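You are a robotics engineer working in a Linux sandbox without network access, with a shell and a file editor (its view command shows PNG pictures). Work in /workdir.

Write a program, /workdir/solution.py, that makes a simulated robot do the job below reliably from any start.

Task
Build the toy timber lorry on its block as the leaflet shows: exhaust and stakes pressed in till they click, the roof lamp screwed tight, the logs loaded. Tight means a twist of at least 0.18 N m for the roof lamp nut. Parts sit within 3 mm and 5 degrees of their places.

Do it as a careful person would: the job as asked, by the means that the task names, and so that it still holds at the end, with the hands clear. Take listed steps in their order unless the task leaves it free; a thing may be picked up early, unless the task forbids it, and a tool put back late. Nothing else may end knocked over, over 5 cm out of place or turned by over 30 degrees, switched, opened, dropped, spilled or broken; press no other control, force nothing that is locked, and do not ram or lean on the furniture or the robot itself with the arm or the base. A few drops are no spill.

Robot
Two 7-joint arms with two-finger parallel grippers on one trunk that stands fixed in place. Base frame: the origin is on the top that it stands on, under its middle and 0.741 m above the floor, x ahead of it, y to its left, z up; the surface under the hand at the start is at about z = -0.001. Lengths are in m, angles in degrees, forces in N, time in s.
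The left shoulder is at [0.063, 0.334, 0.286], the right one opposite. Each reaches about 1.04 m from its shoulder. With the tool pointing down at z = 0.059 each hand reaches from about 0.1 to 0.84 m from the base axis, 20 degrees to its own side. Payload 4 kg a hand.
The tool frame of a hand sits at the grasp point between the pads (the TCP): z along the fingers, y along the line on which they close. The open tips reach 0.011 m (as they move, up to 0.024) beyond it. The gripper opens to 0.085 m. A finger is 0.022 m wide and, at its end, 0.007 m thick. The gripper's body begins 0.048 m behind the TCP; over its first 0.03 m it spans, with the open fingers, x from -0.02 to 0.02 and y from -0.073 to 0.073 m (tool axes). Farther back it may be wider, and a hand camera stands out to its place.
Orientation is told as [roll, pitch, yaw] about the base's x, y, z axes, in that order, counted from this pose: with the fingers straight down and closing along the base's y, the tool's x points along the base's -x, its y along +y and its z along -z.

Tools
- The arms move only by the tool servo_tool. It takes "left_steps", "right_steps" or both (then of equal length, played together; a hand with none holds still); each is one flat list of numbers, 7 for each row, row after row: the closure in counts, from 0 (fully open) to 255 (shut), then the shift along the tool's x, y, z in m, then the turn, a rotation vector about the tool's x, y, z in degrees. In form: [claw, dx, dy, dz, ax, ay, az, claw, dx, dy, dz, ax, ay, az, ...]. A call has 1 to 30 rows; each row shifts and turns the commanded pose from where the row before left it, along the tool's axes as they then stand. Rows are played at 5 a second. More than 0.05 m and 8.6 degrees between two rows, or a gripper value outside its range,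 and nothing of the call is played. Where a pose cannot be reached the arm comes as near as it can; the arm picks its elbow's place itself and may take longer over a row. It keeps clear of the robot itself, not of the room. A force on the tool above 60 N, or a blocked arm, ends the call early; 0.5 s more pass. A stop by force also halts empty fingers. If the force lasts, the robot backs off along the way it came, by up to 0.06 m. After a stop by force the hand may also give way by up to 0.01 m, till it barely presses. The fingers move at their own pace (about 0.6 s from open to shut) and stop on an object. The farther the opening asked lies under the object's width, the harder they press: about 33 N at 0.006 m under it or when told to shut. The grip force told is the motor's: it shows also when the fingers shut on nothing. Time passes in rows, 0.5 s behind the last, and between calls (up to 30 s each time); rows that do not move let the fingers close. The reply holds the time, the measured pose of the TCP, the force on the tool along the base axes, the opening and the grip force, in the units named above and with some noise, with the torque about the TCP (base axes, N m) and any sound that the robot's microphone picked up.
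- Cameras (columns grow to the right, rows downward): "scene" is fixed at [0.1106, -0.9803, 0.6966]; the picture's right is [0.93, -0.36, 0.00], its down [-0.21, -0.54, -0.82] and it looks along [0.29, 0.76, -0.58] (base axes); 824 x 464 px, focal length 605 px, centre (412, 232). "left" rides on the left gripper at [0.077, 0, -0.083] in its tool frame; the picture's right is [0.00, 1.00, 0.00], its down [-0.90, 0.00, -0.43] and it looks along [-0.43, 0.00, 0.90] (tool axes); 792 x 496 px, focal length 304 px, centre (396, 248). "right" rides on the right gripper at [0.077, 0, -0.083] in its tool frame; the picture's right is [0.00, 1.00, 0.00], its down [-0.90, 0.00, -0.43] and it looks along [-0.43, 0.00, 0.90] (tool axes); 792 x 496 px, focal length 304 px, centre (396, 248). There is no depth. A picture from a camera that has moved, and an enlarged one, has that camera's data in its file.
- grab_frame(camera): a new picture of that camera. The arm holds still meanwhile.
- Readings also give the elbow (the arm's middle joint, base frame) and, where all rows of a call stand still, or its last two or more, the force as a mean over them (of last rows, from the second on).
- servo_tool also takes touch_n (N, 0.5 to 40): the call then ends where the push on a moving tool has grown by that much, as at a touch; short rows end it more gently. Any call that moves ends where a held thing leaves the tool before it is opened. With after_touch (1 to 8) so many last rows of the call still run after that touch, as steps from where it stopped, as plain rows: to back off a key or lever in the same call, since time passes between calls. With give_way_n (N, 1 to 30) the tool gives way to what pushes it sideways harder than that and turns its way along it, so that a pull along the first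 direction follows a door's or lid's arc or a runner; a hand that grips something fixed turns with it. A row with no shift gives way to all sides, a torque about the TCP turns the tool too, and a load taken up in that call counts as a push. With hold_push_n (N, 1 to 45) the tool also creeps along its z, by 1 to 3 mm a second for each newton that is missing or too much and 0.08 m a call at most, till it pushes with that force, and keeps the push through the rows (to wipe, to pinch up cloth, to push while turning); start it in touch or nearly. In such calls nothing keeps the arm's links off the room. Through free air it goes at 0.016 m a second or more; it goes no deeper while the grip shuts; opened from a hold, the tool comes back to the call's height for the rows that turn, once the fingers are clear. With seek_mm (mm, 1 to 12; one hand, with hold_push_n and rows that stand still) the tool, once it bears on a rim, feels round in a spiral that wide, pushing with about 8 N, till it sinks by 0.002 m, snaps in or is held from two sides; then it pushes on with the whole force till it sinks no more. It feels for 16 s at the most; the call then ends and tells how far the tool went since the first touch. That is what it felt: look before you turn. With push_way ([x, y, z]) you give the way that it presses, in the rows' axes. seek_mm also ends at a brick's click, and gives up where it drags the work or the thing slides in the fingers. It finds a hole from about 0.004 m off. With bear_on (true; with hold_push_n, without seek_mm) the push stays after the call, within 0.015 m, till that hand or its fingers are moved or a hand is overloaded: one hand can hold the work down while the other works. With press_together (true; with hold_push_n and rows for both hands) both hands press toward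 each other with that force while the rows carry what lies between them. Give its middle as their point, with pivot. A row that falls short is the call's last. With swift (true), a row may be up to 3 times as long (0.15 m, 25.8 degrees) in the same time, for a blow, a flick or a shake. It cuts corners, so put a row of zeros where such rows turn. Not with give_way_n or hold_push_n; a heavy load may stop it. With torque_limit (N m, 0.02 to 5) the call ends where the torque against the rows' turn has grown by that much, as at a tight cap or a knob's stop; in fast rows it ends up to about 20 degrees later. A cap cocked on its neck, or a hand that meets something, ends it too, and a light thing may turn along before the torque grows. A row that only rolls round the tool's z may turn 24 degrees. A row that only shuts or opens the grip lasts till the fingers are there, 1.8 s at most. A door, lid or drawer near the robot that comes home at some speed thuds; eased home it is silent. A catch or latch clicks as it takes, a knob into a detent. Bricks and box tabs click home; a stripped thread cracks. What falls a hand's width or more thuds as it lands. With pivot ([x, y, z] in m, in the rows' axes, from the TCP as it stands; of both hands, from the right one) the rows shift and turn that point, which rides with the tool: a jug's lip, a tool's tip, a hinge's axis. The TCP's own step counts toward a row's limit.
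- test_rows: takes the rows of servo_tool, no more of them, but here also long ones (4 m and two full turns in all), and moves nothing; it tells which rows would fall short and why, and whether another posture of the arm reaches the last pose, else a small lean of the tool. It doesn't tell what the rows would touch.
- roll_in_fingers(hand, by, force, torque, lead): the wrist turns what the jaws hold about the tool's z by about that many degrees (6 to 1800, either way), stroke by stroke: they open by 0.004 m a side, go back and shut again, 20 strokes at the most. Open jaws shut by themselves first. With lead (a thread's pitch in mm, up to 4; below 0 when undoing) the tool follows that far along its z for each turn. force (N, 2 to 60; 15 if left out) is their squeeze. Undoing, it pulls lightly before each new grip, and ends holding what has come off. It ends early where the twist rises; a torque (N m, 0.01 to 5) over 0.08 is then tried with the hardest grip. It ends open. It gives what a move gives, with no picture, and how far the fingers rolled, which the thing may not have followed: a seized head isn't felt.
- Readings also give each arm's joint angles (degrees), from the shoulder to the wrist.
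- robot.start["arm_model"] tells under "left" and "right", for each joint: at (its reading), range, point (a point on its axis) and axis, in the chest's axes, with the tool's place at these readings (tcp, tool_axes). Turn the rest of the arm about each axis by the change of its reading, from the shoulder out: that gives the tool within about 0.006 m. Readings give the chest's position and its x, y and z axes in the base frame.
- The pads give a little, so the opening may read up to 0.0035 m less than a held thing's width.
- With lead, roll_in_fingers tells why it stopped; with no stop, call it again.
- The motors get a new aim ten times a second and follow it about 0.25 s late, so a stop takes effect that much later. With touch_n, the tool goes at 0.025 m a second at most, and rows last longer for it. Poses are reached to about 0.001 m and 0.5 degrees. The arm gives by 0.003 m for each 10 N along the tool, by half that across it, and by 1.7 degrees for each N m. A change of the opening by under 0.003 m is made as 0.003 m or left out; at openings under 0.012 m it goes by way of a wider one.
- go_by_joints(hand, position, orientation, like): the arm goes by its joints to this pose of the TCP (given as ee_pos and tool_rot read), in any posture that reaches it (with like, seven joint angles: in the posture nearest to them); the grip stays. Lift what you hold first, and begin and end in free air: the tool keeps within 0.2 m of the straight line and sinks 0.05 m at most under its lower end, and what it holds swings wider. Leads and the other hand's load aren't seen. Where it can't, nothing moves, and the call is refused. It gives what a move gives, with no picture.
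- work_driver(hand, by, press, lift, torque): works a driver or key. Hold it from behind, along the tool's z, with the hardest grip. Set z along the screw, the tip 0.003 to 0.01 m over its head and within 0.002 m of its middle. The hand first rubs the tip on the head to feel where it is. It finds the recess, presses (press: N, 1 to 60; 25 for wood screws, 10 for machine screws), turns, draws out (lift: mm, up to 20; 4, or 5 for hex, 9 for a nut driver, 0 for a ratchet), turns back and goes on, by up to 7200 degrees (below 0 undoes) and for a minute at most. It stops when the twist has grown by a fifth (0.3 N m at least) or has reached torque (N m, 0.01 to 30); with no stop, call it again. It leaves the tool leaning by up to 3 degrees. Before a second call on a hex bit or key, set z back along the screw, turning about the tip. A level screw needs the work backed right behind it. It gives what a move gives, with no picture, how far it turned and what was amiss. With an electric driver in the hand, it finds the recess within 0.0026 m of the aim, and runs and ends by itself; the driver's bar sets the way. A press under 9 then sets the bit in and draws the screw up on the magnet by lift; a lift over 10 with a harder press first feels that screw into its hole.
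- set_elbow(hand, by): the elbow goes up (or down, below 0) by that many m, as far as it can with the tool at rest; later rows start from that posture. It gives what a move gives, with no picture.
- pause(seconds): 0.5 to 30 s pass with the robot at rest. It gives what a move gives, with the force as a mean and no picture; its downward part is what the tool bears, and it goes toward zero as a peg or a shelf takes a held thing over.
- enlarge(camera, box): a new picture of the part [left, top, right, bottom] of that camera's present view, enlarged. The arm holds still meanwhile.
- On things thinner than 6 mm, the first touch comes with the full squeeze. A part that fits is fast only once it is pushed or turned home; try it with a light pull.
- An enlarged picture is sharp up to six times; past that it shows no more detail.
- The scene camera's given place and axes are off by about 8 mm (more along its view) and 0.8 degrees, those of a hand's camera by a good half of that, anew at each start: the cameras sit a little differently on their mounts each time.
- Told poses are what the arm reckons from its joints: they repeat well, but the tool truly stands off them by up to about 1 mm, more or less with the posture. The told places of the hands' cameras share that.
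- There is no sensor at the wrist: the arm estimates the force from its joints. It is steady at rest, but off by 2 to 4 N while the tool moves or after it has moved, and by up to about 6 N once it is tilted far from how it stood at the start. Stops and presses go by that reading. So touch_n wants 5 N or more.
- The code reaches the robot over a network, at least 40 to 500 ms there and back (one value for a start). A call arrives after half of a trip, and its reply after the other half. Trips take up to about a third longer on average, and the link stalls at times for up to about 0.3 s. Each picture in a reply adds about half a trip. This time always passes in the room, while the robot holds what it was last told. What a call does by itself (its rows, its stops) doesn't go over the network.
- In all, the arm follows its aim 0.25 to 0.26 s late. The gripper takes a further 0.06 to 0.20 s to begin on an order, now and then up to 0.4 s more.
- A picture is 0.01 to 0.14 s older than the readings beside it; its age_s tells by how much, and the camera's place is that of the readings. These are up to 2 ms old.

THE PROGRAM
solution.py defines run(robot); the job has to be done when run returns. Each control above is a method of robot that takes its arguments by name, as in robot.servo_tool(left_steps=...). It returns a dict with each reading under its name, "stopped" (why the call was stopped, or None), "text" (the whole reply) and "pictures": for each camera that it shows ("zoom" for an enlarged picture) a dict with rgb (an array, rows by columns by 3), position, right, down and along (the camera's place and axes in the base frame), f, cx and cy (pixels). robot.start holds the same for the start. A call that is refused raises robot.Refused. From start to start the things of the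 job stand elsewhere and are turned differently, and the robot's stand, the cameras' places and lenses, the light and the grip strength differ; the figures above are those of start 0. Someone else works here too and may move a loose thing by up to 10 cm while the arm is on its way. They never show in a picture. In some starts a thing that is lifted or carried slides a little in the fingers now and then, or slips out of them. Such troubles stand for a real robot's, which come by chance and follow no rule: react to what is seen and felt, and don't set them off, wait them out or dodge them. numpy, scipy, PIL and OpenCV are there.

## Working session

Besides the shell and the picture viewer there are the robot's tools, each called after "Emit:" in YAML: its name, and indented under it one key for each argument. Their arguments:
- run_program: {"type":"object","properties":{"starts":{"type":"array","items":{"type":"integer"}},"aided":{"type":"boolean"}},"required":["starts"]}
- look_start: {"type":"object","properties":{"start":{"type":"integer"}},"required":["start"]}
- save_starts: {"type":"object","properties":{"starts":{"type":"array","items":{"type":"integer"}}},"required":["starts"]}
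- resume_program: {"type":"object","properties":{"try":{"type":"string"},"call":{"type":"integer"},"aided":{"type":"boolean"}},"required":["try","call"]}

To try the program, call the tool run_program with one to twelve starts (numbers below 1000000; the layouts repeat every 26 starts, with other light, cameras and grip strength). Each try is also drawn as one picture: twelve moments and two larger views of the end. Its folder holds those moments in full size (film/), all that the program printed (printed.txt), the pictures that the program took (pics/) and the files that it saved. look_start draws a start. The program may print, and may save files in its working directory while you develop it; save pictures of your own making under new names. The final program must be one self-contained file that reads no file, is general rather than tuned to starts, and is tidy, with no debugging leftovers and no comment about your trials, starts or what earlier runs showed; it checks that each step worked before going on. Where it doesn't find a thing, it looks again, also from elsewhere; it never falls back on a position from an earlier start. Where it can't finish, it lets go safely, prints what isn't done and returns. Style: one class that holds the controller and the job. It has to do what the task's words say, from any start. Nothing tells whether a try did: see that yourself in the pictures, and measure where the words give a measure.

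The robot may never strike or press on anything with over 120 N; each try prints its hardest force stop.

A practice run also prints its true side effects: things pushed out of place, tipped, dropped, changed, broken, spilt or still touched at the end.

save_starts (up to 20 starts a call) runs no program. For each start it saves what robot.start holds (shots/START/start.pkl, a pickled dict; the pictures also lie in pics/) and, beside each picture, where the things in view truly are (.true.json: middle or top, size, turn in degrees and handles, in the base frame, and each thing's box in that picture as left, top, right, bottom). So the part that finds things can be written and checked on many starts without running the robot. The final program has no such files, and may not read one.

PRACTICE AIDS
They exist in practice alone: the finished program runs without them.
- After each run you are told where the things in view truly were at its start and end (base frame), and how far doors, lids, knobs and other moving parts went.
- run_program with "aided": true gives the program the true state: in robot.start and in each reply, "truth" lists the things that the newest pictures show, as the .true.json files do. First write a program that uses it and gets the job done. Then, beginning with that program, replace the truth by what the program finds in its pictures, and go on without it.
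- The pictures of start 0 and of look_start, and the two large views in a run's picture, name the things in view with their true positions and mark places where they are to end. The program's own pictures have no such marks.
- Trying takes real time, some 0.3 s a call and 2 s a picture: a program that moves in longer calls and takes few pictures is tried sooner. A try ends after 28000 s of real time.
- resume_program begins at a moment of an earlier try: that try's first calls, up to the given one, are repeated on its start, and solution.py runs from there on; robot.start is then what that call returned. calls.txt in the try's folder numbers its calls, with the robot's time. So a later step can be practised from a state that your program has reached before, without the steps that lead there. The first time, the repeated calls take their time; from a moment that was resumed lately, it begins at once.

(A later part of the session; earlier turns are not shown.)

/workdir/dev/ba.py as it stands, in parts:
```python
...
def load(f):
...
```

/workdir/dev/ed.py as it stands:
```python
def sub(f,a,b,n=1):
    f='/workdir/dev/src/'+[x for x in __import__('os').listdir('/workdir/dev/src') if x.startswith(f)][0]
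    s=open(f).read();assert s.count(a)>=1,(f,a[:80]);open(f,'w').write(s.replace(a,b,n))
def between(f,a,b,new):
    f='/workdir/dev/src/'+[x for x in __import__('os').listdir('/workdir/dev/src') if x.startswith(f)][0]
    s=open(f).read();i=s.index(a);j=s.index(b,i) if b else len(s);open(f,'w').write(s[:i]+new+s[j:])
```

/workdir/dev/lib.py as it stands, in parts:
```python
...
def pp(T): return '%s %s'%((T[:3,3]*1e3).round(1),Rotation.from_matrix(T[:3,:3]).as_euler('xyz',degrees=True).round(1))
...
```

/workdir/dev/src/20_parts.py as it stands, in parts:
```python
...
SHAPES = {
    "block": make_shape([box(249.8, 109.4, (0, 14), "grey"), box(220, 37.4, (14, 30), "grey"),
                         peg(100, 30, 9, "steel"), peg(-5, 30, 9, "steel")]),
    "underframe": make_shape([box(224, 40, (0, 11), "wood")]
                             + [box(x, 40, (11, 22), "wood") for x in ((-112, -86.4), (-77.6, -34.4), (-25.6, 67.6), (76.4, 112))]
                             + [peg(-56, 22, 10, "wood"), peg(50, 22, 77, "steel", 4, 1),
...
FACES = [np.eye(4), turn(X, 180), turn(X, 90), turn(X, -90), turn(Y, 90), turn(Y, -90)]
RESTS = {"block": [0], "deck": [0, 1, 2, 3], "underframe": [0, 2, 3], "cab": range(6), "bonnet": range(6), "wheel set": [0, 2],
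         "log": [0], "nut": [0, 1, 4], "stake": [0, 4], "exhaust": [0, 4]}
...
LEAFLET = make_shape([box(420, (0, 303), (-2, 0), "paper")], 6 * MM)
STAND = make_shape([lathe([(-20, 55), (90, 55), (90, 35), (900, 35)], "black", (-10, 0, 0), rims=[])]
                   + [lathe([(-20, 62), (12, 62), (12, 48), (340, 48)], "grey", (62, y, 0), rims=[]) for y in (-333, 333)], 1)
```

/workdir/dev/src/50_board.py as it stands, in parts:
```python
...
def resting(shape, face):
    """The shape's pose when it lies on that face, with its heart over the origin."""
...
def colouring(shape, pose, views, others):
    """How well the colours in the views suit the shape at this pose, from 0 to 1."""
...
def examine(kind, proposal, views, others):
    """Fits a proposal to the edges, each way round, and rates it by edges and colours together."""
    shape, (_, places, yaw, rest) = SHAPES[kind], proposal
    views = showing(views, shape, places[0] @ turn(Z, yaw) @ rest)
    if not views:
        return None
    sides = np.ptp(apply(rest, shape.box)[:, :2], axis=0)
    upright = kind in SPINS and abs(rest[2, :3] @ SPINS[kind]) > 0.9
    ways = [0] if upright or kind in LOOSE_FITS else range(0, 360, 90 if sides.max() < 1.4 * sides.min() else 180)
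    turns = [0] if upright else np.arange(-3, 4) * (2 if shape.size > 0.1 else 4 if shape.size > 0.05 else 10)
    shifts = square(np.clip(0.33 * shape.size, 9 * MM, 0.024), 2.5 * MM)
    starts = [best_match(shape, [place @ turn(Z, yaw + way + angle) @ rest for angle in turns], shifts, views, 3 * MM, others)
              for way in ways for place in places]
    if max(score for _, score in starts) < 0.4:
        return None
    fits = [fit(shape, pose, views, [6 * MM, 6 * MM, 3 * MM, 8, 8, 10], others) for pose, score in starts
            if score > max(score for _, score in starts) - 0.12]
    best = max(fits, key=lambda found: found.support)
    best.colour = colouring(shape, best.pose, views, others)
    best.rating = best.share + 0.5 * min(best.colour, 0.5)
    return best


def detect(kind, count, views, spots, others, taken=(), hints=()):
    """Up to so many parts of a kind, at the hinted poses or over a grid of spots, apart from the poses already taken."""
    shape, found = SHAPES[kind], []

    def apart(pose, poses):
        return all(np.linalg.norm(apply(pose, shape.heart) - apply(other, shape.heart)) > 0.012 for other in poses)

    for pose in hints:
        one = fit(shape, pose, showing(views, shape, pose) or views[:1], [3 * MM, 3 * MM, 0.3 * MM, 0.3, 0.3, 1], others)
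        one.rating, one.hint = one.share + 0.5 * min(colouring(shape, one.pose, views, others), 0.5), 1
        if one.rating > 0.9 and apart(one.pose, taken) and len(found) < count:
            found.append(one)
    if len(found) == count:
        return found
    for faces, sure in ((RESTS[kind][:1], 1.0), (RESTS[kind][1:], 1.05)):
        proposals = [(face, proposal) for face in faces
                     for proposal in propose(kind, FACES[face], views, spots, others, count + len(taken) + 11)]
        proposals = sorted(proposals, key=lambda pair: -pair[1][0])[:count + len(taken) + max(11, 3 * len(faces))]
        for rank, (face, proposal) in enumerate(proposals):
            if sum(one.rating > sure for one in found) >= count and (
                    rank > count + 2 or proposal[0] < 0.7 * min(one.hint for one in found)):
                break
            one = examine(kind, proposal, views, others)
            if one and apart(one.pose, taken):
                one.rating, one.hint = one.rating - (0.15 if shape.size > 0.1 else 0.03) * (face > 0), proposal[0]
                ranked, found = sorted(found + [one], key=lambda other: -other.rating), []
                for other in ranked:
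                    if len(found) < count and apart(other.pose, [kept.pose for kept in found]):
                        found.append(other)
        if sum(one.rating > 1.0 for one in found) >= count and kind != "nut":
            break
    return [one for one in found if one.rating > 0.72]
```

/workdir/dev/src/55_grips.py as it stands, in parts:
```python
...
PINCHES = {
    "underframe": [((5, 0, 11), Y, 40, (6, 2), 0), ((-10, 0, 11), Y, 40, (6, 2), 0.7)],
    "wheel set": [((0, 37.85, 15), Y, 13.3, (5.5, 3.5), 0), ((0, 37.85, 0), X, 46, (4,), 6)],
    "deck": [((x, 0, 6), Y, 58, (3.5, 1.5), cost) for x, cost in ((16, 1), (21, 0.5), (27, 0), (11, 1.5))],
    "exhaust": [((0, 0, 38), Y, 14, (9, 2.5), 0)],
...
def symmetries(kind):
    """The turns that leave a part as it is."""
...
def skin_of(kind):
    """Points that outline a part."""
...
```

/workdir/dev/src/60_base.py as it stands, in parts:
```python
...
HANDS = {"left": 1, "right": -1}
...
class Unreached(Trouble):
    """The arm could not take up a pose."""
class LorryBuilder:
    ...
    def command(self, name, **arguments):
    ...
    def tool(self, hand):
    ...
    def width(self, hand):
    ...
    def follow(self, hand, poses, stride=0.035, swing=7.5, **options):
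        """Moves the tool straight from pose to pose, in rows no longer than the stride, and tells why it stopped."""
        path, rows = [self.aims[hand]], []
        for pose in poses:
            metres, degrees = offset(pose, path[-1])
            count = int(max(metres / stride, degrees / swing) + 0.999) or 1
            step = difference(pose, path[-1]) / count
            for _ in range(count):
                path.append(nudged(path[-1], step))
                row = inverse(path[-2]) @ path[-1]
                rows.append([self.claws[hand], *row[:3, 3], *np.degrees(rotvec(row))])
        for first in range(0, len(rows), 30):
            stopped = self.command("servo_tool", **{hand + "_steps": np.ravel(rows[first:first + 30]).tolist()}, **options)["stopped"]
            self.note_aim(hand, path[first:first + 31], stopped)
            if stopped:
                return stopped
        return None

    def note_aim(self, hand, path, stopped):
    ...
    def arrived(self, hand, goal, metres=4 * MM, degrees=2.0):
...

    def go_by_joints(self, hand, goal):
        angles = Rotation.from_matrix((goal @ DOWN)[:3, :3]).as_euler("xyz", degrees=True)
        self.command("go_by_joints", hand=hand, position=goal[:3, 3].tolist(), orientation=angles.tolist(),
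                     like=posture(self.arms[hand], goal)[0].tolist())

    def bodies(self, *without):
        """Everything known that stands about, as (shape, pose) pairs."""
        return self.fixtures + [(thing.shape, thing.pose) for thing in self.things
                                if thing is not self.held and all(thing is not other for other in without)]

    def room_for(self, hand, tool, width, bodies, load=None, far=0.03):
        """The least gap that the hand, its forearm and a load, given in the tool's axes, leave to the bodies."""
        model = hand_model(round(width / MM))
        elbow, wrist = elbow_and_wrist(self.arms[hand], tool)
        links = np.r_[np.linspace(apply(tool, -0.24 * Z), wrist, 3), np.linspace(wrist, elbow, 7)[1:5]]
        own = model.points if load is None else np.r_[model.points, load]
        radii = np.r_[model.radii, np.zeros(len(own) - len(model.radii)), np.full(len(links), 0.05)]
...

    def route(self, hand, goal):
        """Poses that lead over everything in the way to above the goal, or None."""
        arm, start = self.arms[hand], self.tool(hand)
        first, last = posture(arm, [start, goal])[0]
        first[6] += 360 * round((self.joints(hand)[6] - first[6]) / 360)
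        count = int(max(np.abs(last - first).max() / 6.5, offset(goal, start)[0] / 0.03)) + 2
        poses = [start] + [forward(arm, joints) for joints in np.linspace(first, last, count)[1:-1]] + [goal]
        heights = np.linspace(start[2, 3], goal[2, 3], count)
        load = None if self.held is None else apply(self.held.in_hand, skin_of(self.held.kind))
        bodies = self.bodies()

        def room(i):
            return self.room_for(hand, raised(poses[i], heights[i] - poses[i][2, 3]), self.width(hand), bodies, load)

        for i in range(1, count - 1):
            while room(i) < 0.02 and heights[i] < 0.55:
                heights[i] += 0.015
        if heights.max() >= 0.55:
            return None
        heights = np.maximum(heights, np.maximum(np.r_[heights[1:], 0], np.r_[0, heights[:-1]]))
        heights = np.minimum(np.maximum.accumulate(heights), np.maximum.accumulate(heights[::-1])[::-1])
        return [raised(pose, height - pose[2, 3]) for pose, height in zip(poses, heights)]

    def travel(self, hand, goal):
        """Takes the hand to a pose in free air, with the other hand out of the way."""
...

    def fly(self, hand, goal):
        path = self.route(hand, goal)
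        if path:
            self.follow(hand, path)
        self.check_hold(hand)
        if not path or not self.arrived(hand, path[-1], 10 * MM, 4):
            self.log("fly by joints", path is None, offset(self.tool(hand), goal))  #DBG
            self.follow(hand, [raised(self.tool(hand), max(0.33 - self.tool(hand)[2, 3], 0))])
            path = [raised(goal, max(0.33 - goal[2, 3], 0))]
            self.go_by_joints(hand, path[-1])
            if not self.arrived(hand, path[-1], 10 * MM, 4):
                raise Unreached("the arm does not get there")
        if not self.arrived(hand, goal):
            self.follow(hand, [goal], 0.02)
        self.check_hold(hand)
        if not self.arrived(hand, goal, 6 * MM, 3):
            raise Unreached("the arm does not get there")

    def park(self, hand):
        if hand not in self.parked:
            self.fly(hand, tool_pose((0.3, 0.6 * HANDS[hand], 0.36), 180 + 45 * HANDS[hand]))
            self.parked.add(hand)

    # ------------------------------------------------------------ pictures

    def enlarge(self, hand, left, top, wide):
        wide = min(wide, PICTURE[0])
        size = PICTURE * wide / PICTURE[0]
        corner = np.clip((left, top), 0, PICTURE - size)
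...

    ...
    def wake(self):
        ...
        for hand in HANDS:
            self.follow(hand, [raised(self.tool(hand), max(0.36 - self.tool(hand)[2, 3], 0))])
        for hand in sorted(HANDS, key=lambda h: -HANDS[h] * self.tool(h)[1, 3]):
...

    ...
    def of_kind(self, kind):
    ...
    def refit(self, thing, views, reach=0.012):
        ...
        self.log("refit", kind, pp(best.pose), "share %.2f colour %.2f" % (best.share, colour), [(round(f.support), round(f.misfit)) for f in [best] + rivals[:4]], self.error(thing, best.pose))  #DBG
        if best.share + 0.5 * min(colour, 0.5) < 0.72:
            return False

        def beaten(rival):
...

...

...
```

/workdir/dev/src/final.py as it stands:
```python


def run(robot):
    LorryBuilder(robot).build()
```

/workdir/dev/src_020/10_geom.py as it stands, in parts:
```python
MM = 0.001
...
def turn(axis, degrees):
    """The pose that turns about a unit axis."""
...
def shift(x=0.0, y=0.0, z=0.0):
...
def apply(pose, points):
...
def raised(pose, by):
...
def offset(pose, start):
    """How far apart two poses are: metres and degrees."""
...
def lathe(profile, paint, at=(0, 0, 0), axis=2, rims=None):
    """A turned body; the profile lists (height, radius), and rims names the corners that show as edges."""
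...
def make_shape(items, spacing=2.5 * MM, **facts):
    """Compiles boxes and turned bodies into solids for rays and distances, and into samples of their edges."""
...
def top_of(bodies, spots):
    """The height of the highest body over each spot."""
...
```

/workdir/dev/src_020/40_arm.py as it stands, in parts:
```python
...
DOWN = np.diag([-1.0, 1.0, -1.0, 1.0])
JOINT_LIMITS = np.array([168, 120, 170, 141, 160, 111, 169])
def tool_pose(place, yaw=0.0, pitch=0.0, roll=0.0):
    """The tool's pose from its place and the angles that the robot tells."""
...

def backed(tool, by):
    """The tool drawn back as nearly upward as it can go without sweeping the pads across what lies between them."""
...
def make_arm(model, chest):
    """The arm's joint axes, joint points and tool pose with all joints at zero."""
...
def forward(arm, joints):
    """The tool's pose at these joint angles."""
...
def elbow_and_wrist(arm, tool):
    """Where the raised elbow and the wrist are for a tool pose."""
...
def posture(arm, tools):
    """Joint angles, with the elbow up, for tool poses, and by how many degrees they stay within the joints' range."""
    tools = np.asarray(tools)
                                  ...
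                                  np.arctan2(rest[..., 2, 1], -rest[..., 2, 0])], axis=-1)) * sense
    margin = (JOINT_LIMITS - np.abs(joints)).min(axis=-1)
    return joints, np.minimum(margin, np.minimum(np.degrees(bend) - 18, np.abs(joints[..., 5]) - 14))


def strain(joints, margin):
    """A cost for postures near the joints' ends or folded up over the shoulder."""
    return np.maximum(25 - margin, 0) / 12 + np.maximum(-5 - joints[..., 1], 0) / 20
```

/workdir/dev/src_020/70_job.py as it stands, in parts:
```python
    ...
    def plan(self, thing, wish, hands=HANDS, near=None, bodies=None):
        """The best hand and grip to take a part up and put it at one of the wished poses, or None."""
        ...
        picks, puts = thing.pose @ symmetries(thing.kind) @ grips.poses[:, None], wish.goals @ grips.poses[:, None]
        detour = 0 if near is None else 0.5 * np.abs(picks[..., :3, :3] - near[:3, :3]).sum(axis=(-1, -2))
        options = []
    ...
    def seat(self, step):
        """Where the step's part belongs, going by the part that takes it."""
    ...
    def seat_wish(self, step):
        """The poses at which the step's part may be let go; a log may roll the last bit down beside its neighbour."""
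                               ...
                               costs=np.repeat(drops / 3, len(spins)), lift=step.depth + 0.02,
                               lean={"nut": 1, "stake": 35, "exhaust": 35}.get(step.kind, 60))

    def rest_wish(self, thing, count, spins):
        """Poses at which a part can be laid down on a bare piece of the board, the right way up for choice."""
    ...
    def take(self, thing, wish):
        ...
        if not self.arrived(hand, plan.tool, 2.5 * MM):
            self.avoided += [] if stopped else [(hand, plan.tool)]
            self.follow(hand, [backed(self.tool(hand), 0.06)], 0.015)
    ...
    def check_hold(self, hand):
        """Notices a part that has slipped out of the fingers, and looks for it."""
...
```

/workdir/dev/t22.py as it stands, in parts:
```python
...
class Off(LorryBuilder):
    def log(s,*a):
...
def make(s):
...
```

View /workdir/dev/m.png

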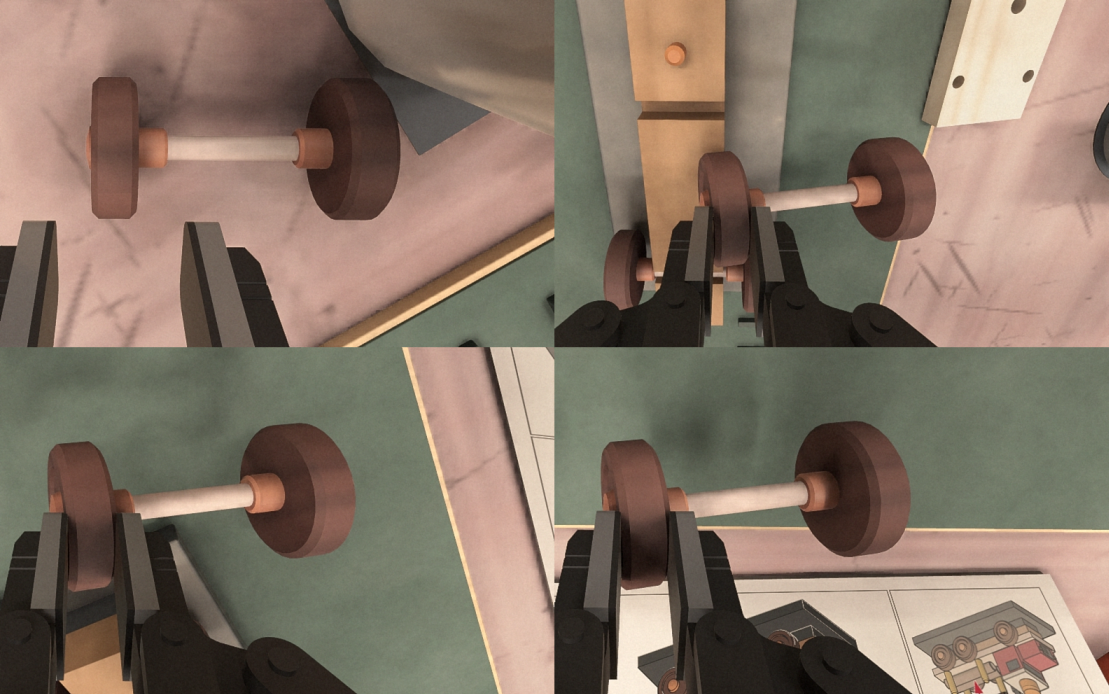

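```bash
cd /workdir/dev; cat > /tmp/e.py <<'E'
from ed import *
sub('40','''    margin = (JOINT_LIMITS - np.abs(joints)).min(axis=-1)
''','''    margin = (JOINT_LIMITS - np.abs(joints)).min(axis=-1)
    for post, radius in ((MAST, 0.1), (arm.points[0, :2] * (1, -1), 0.125)):
        to_post, stretch = post - arm.points[0, :2], to_wrist[..., :2]
        nearest = stretch * np.clip(stretch @ to_post / (stretch ** 2).sum(axis=-1), 0, 1)[..., None]
        margin = np.minimum(margin, (np.linalg.norm(nearest - to_post, axis=-1) - radius) / (4 * MM))
''')
sub('40','''and by how many degrees they stay within the joints' range."""''','''and the margin in degrees to the joints' ends and the robot's posts."""''')
sub('40','np.maximum(-5 - joints[..., 1], 0) / 20','np.maximum(5 - joints[..., 1], 0) / 15')
sub('20','''STAND = make_shape([lathe([(-20, 55), (90, 55), (90, 35), (900, 35)], "black", (-10, 0, 0), rims=[])]''','''MAST = np.array([-0.01, 0.0])
STAND = make_shape([lathe([(-20, 55), (90, 55), (90, 35), (900, 35)], "black", (*MAST / MM, 0), rims=[])]''')
between('60','    def go_by_joints(','    def bodies(','''    def unwind(self, hand, goal):
        """Takes the arm by its joints, in short legs and high up, to the elbow-up posture for a pose."""
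        first, last = self.joints(hand), posture(self.arms[hand], goal)[0]
        legs = np.linspace(first, last, int(np.abs(last - first).max() / 70) + 2)[1:]
        for joints, pose in zip(legs, [forward(self.arms[hand], joints) for joints in legs[:-1]] + [goal]):
            angles = Rotation.from_matrix((pose @ DOWN)[:3, :3]).as_euler("xyz", degrees=True)
            self.command("go_by_joints", hand=hand, position=aloft(pose)[:3, 3].tolist(), orientation=angles.tolist(),
                         like=joints.tolist())

    def raise_elbow(self, hand):
        if elbow_and_wrist(self.arms[hand], self.tool(hand))[0][2] - self.reading[hand + "_elbow"][2] > 0.012:
            self.command("set_elbow", hand=hand, by=0.3)
            self.log("elbow", hand, self.joints(hand), elbow_and_wrist(self.arms[hand], self.tool(hand))[0] - self.reading[hand + "_elbow"])  #DBG

''')
between('60','    def route(','    def travel(','''    def route(self, hand, goal):
        """Poses that lead past the robot's posts and over everything else to above the goal."""
        arm, start = self.arms[hand], self.tool(hand)
        first, last = posture(arm, [start, goal])[0]
        first[6] += 360 * round((self.joints(hand)[6] - first[6]) / 360)
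        count = int(max(np.abs(last - first).max() / 6.5, offset(goal, start)[0] / 0.03)) + 2
        poses = [start] + [forward(arm, joints) for joints in np.linspace(first, last, count)[1:-1]] + [goal]
        heights = np.linspace(start[2, 3], goal[2, 3], count)
        stand, *bodies = self.bodies()

        def room(i, obstacles):
            return self.room_for(hand, raised(poses[i], heights[i] - poses[i][2, 3]), self.width(hand), obstacles, self.load(hand))

        for i in range(1, count - 1):
            while room(i, [stand]) < 0.02 and poses[i][0, 3] < 0.35:
                poses[i] = shift(0.01) @ poses[i]
            while room(i, bodies) < 0.02 and heights[i] < 0.5:
                heights[i] += 0.015
        heights = np.maximum(heights, np.maximum(np.r_[heights[1:], 0], np.r_[0, heights[:-1]]))
        heights = np.minimum(np.maximum.accumulate(heights), np.maximum.accumulate(heights[::-1])[::-1])
        return [raised(pose, height - pose[2, 3]) for pose, height in zip(poses, heights)]

''')
sub('60','''    def room_for(''','''    def load(self, hand):
        """Points, in the tool's axes, that outline what the hand holds."""
        return apply(self.held.in_hand, skin_of(self.held.kind)) if self.held and self.held.hand == hand else None

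    def room_for(''')
sub('70','''        load = None if self.held is None else apply(self.held.in_hand, skin_of(self.held.kind))
        return posture(self.arms[hand], tool)[1] > 4 and self.room_for(hand, tool, self.width(hand), self.bodies(), load) > room''','''        return (posture(self.arms[hand], tool)[1] > 4
                and self.room_for(hand, tool, self.width(hand), self.bodies(), self.load(hand)) > room)''')
between('60','    def fly(','    # ------------------------------------------------------------ pictures','''    def fly(self, hand, goal):
        self.raise_elbow(hand)
        path = self.route(hand, goal)
        self.follow(hand, path)
        self.check_hold(hand)
        if not self.arrived(hand, path[-1], 10 * MM, 4):
            self.log("fly by joints", hand, pp(self.tool(hand)), pp(goal), self.joints(hand), posture(self.arms[hand], goal))  #DBG
            self.follow(hand, [aloft(self.tool(hand))])
            self.unwind(hand, goal)
            self.check_hold(hand)
            if not self.arrived(hand, aloft(goal), 10 * MM, 4):
                raise Unreached("the arm does not get there")
        if not self.arrived(hand, goal):
            self.follow(hand, [goal], 0.02)
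        self.check_hold(hand)
        if not self.arrived(hand, goal, 6 * MM, 3):
            raise Unreached("the arm does not get there")

    def park(self, hand):
        if hand not in self.parked:
            rest = tool_pose((0.33, 0.62 * HANDS[hand], 0.35), 180 + 45 * HANDS[hand])
            self.fly(hand, rest)
            if abs(self.joints(hand)[2]) > 30:
                self.log("unwind", hand, self.joints(hand))  #DBG
                self.unwind(hand, rest)
            self.parked.add(hand)

''')
sub('40','''def backed(''','''def aloft(tool):
    """The tool pose raised, where need be, to a height that clears the work and the leaflet."""
    return raised(tool, max(0.34 - tool[2, 3], 0))


def backed(''')
sub('60','self.follow(hand, [raised(self.tool(hand), max(0.36 - self.tool(hand)[2, 3], 0))])','self.follow(hand, [aloft(self.tool(hand))])')
sub('60','''            if stopped:
                return stopped
        return None
''','''            if stopped or not self.arrived(hand, path[first:first + 31][-1], 0.025, 8):
                return stopped or "fell short"
        return None
''')
sub('70','''0.5 * np.abs(picks[..., :3, :3] - near[:3, :3]).sum(axis=(-1, -2))''','''(np.abs(picks - near) @ (0.5, 0.5, 0.5, 10)).sum(axis=-1)''')
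sub('70','''lean={"nut": 1, "stake": 35, "exhaust": 35}.get(step.kind, 60))''','''lean={"nut": 1, "stake": 45, "exhaust": 45}.get(step.kind, 60))''')
sub('70','''self.avoided += [] if stopped else [(hand, plan.tool)]''','''self.avoided += [] if "force" in (stopped or "") else [(hand, plan.tool)]''')
sub('60','''        if best.share + 0.5 * min(colour, 0.5) < 0.72:
            return False
''','''        if best.share + 0.5 * min(colour, 0.5) < 0.72 or not apart(shape, best.pose, self.of_kind(kind), thing):
            return False
''')
sub('60','''not apart(shape, best.pose, self.of_kind(kind), thing)''','''not apart(shape, best.pose, twins)''')
sub('60','''        colour = colouring(shape, best.pose, views, others)
''','''        colour = colouring(shape, best.pose, views, others)
        twins = [other.pose for other in self.of_kind(kind) if other is not thing]
''')
sub('50','''    shape, found = SHAPES[kind], []

    def apart(pose, poses):
        return all(np.linalg.norm(apply(pose, shape.heart) - apply(other, shape.heart)) > 0.012 for other in poses)

''','''    shape, found = SHAPES[kind], []
''')
sub('50','apart(one.pose, taken)','apart(shape, one.pose, taken)',2)
sub('50','apart(other.pose, [','apart(shape, other.pose, [')
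sub('50','def detect(','''def apart(shape, pose, poses):
    return all(np.linalg.norm(apply(pose, shape.heart) - apply(other, shape.heart)) > 0.011 for other in poses)


def detect(''')
E
PYTHONPATH=. python /tmp/e.py; cat t22.py; cat > t35.py <<'E'
from lib import *
st=pickle.load(open('/workdir/shots/0/start.pkl','rb'))
arms={h:make_arm(st['arm_model'][h],st['chest position']) for h in HANDS}
for run,n in (('021_start0',0),('021_start4',0)):
  for f in sorted(glob.glob(f'/workdir/runs/{run}/v*.pkl'))[::9]:
    d=pickle.load(open(f,'rb'));h=d['hand'];r=d['read']
    print(f[-8:],h,np.array(r[h+'_joint angles'])[:3],(elbow_and_wrist(arms[h],d['tool'])[0]-r[h+'_elbow'])*1e3)
E
python t35.py
```

```text
# offline planning on true layouts
from lib import *
class Off(LorryBuilder):
    def log(s,*a):
        if s.verbose: print('   ',*a)
def make(s):
    st=pickle.load(open(f'/workdir/shots/{s}/start.pkl','rb'));R=SimpleNamespace(start=st);b=Off(R);b.verbose=False;T=shot_truth(s);b.board=true_board(T)
    b.floor=[(BOARD,b.board),(TABLE,raised(b.board,-.01))];b.fixtures=[(STAND,np.eye(4)),(LEAFLET,b.board@shift(0,.193,-.004)@turn(X,60.4))]+b.floor
    for t in T:
        if t['name'] in NAMES:
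            k,P=truth_pose(t)
            if k not in('nut','wheel set') and 5<t['tilt']<40 and k!='log': pass
            b.things.append(SimpleNamespace(kind=k,shape=SHAPES[k],pose=P,placed=k=='block',clear=True,tries=0,t=t))
    if not b.of_kind('exhaust'): b.things.append(SimpleNamespace(kind='exhaust',shape=SHAPES['exhaust'],pose=b.board@SOCKETS['exhaust'][0],placed=False,t={'tilt':0}))
    return b
if __name__=='__main__':
  for s in map(int,sys.argv[1:]):
    b=make(s);out=[];t0=time.time()
    for step in b.steps:
        loose=sorted([t for t in b.of_kind(step.kind) if not t.placed],key=lambda t:offset(t.pose,b.seat(step))[0])
        if not loose:
            out.append(step.kind[:3]+'?');th=SimpleNamespace(kind=step.kind,shape=SHAPES[step.kind]);b.things.append(th)
        else:
            for th in loose:
                p=b.plan(th,b.seat_wish(step))
                if p: break
            if p: out.append('%s%s%.0f'%(step.kind[:3],p.hand[0].upper(),p.cost))
            else:
                th=loose[0];p=b.plan(th,b.rest_wish(th,2,symmetries(th.kind)[::9]));out.append('%s**%s(t%d)'%(step.kind[:3],p and round(p.cost),th.t['tilt']))
        th.pose=b.seat(step);th.placed=True
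    print(s,'%.0fs'%(time.time()-t0),' '.join(out),flush=True)
v000.pkl right [ 60.9  22.8 -26.1] [-47.83   8.24   4.44]
v009.pkl left [62.2 49.1 39.8] [61.91 77.06 24.48]
v018.pkl left [ 52.4  36.6 -14.6] [-38.82 -20.26   3.6 ]
v027.pkl left [ 7.8 45.6 16.6] [-1.36 40.44  3.14]
v036.pkl left [ 50.5  39.5 -12.6] [-34.26 -19.96   2.75]
v045.pkl right [49.2 17.7 29.5] [ 18.89 -42.6    3.03]
v054.pkl right [61.5 41.6 -7.4] [-24.47  11.18   1.36]
v063.pkl left [ 61.2  50.3 -16.6] [-46.11 -15.95   6.14]
v072.pkl right [-3.5 14.  17.3] [ -6.21 -18.91   0.26]
v081.pkl right [11.  39.2  7.8] [  1.63 -16.59   0.63]
v090.pkl right [94.2 43.6 81.4] [ 122.33 -183.63   90.08]
v000.pkl right [ 35.    7.4 -35.4] [-29.03  11.45   1.02]
v009.pkl left [60.1 52.3 25.6] [41.39 38.1   8.7 ]
v018.pkl left [68.4 37.9 24.4] [46.43 36.11  7.28]
v027.pkl right [ -7.2  26.1 -26.5] [-17.15  66.09   7.12]
v036.pkl left [61.3 27.  45.5] [41.57 90.59 15.66]
v045.pkl right [ 54.4  53.2 -23.3] [-58.43  24.99  11.28]
v054.pkl right [28.1 11.2  8.9] [ 2.44 -4.6   0.48]
v063.pkl right [18.  25.6 39.6] [-21.2  -83.2   10.98]
v072.pkl right [-19.8  35.3  32.3] [-60.95 -63.19  13.2 ]
v081.pkl right [55.1 39.  71.1] [   2.07 -190.62   63.62]
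```

```bash
cd /workdir/dev; cat > /tmp/e.py <<'E'
from ed import *
sub('55','''((-10, 0, 11), Y, 40, (6, 2), 0.7)],''','''((-10, 0, 11), Y, 40, (6, 2), 0.7), ((5, 0, 11), Z, 22, (6,), 2),
                   ((50, 0, 55), X, 8, (9, 4), 8)],''')
sub('55','''for x, cost in ((16, 1), (21, 0.5), (27, 0), (11, 1.5))],''','''for x, cost in ((16, 1), (21, 0.5), (27, 0), (11, 1.5), (-25, 4))],''')
E
PYTHONPATH=. python /tmp/e.py; cat > t36.py <<'E'
from t22 import *
rng=np.random.default_rng(int(sys.argv[1]))
for s in map(int,sys.argv[2:]):
    b=make(s);out=[];t0=time.time()
    for step in b.steps:
        loose=[t for t in b.of_kind(step.kind) if not t.placed]
        if not loose: th=SimpleNamespace(kind=step.kind,shape=SHAPES[step.kind]);b.things.append(th)
        else:
            th=loose[0];p0=th.pose[:3,3].copy()
            if th.kind in ('underframe','exhaust','stake','cab','bonnet','nut'):
              for k in range(200):
                face=rng.choice(list(RESTS[th.kind])[1:]);u=rng.uniform(0,1);xy=p0*u+b.seat(step)[:3,3]*(1-u)+rng.normal(0,.03,3);xy[2]=b.board[2,3]
                th.pose=shift(*xy)@turn(Z,rng.uniform(0,360))@resting(th.shape,FACES[face])
                pts=apply(th.pose,skin_of(th.kind))
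                if np.abs(top_of(b.bodies(th),pts)-xy[2]).max()<1e-3: break
              t=time.time();p=b.plan(th,b.seat_wish(step));o='%s f%d '%(th.kind,face)
              lean=lambda T:round(np.degrees(np.arccos(-T[2,2])))
              if p: o+='direct %.0f lean %d %d'%(p.cost,lean(p.tool),lean(p.goal@p.grip))
              else:
                for n in range(3):
                    p=b.plan(th,b.rest_wish(th,2,symmetries(th.kind)[::9]))
                    if not p: o+='STUCK';break
                    o+='restage %.0f lean %d %d up %.0f, '%(p.cost,lean(p.tool),lean(p.goal@p.grip),p.goal[2,2]);th.pose=p.goal
                    p=b.plan(th,b.seat_wish(step))
                    if p: o+='direct %.0f lean %d %d'%(p.cost,lean(p.tool),lean(p.goal@p.grip));break
              print(s,o,'%.0fs'%(time.time()-t),flush=True)
        th.pose=b.seat(step);th.placed=True
E
(python t36.py 0 0 4 > o1.txt & python t36.py 1 7 9 > o2.txt; wait); cat o1.txt o2.txt
```

```text
0 underframe f3 restage 33 lean 0 0 up 0, restage 17 lean 45 45 up 1, direct 0 lean 0 0 1s
0 exhaust f4 direct 11 lean 45 45 1s
7 underframe f3 direct 15 lean 30 60 0s
7 exhaust f4 restage 3 lean 0 0 up 0, restage 3 lean 0 0 up 0, restage 3 lean 0 0 up 0,  5s
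7 bonnet f4 restage 35 lean 0 0 up 0, restage 10 lean 30 60 up 1, direct 0 lean 0 0 2s
7 cab f3 restage 11 lean 30 60 up 1, direct 0 lean 0 0 0s
7 stake f4 STUCK 6s
7 stake f4 STUCK 5s
7 stake f4 STUCK 6s
7 stake f4 STUCK 7s
9 underframe f2 restage 23 lean 30 60 up 1, direct 1 lean 0 0 0s
9 exhaust f4 direct 11 lean 60 30 1s
9 bonnet f5 direct 11 lean 30 60 0s
9 cab f3 restage 12 lean 30 60 up 1, direct 0 lean 0 0 0s
9 nut f4 restage 39 lean 20 0 up 0, restage 31 lean 0 0 up 0, restage 36 lean 30 30 up 0,  12s
9 stake f4 restage 4 lean 0 0 up 0, direct 12 lean 45 45 2s
9 stake f4 direct 13 lean 60 30 1s
9 stake f4 restage 3 lean 0 0 up 0, direct 12 lean 45 45 2s
9 stake f4 direct 12 lean 45 45 1s/workdir/dev/t36.py:21: UserWarning: Gimbal lock detected. Setting third angle to zero since it is not possible to uniquely determine all angles.
  p=b.plan(th,b.rest_wish(th,2,symmetries(th.kind)[::9]))
/workdir/dev/t36.py:21: UserWarning: Gimbal lock detected. Setting third angle to zero since it is not possible to uniquely determine all angles.
  p=b.plan(th,b.rest_wish(th,2,symmetries(th.kind)[::9]))
/workdir/dev/t36.py:17: RuntimeWarning: invalid value encountered in arccos
  lean=lambda T:round(np.degrees(np.arccos(-T[2,2])))
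Traceback (most recent call last):
  File "/workdir/dev/t36.py", line 23, in <module>
    o+='restage %.0f lean %d %d up %.0f, '%(p.cost,lean(p.tool),lean(p.goal@p.grip),p.goal[2,2]);th.pose=p.goal
                                                   ~~~~^^^^^^^^
  File "/workdir/dev/t36.py", line 17, in <lambda>
    lean=lambda T:round(np.degrees(np.arccos(-T[2,2])))
                  ~~~~~^^^^^^^^^^^^^^^^^^^^^^^^^^^^^^^^
ValueError: cannot convert float NaN to integer
```

```bash
cd /workdir/dev; ls; wc -l src/*; cat build.sh; cat t36.py
```

```text
ba.py
build.sh
chk1.py
dims.py
ed.py
exp.sh
lay.py
laymap.py
lg.sh
lib.py
lib0.py
m.png
m2.png
mont.py
mounts.pkl
o1.txt
o2.txt
src
src_020
t1.py
t10.py
t11.py
t12.py
t13.py
t14.py
t2.py
t20.py
t21.py
t22.py
t3.py
t30.py
t31.py
t32.py
t33.py
t34.py
t35.py
t36.py
t4.py
t5.py
t6.py
t7.py
t8.py
t9.py
     8 src/00_head.py
   227 src/10_geom.py
   118 src/20_parts.py
   183 src/30_fit.py
    79 src/40_arm.py
   243 src/50_board.py
    93 src/55_grips.py
   430 src/60_base.py
   233 src/70_job.py
   347 src/75_mount.py
    32 src/90_dev.py
    16 src/e1.py
    25 src/e2.py
    16 src/e3.py
    20 src/e4.py
    14 src/exp.py
    35 src/explore.py
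     4 src/final.py
     7 src/main.py
     4 src/rec.py
  2134 total
#!/bin/bash
# build.sh main  -> dev build with that main; build.sh final -> stripped
cd /workdir/dev/src
if [ "$1" = final ]; then cat [0-8]*.py | grep -v '#DBG$' > ../../solution.py; cat final.py >> ../../solution.py
else cat [0-9]*.py $1.py > ../../solution.py; fi
cd ../..; python -c "exec(open('solution.py').read())" && wc -l solution.py
from t22 import *
rng=np.random.default_rng(int(sys.argv[1]))
for s in map(int,sys.argv[2:]):
    b=make(s);out=[];t0=time.time()
    for step in b.steps:
        loose=[t for t in b.of_kind(step.kind) if not t.placed]
        if not loose: th=SimpleNamespace(kind=step.kind,shape=SHAPES[step.kind]);b.things.append(th)
        else:
            th=loose[0];p0=th.pose[:3,3].copy()
            if th.kind in ('underframe','exhaust','stake','cab','bonnet','nut'):
              for k in range(200):
                face=rng.choice(list(RESTS[th.kind])[1:]);u=rng.uniform(0,1);xy=p0*u+b.seat(step)[:3,3]*(1-u)+rng.normal(0,.03,3);xy[2]=b.board[2,3]
                th.pose=shift(*xy)@turn(Z,rng.uniform(0,360))@resting(th.shape,FACES[face])
                pts=apply(th.pose,skin_of(th.kind))
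                if np.abs(top_of(b.bodies(th),pts)-xy[2]).max()<1e-3: break
              t=time.time();p=b.plan(th,b.seat_wish(step));o='%s f%d '%(th.kind,face)
              lean=lambda T:round(np.degrees(np.arccos(-T[2,2])))
              if p: o+='direct %.0f lean %d %d'%(p.cost,lean(p.tool),lean(p.goal@p.grip))
              else:
                for n in range(3):
                    p=b.plan(th,b.rest_wish(th,2,symmetries(th.kind)[::9]))
                    if not p: o+='STUCK';break
                    o+='restage %.0f lean %d %d up %.0f, '%(p.cost,lean(p.tool),lean(p.goal@p.grip),p.goal[2,2]);th.pose=p.goal
                    p=b.plan(th,b.seat_wish(step))
                    if p: o+='direct %.0f lean %d %d'%(p.cost,lean(p.tool),lean(p.goal@p.grip));break
              print(s,o,'%.0fs'%(time.time()-t),flush=True)
        th.pose=b.seat(step);th.placed=True
```

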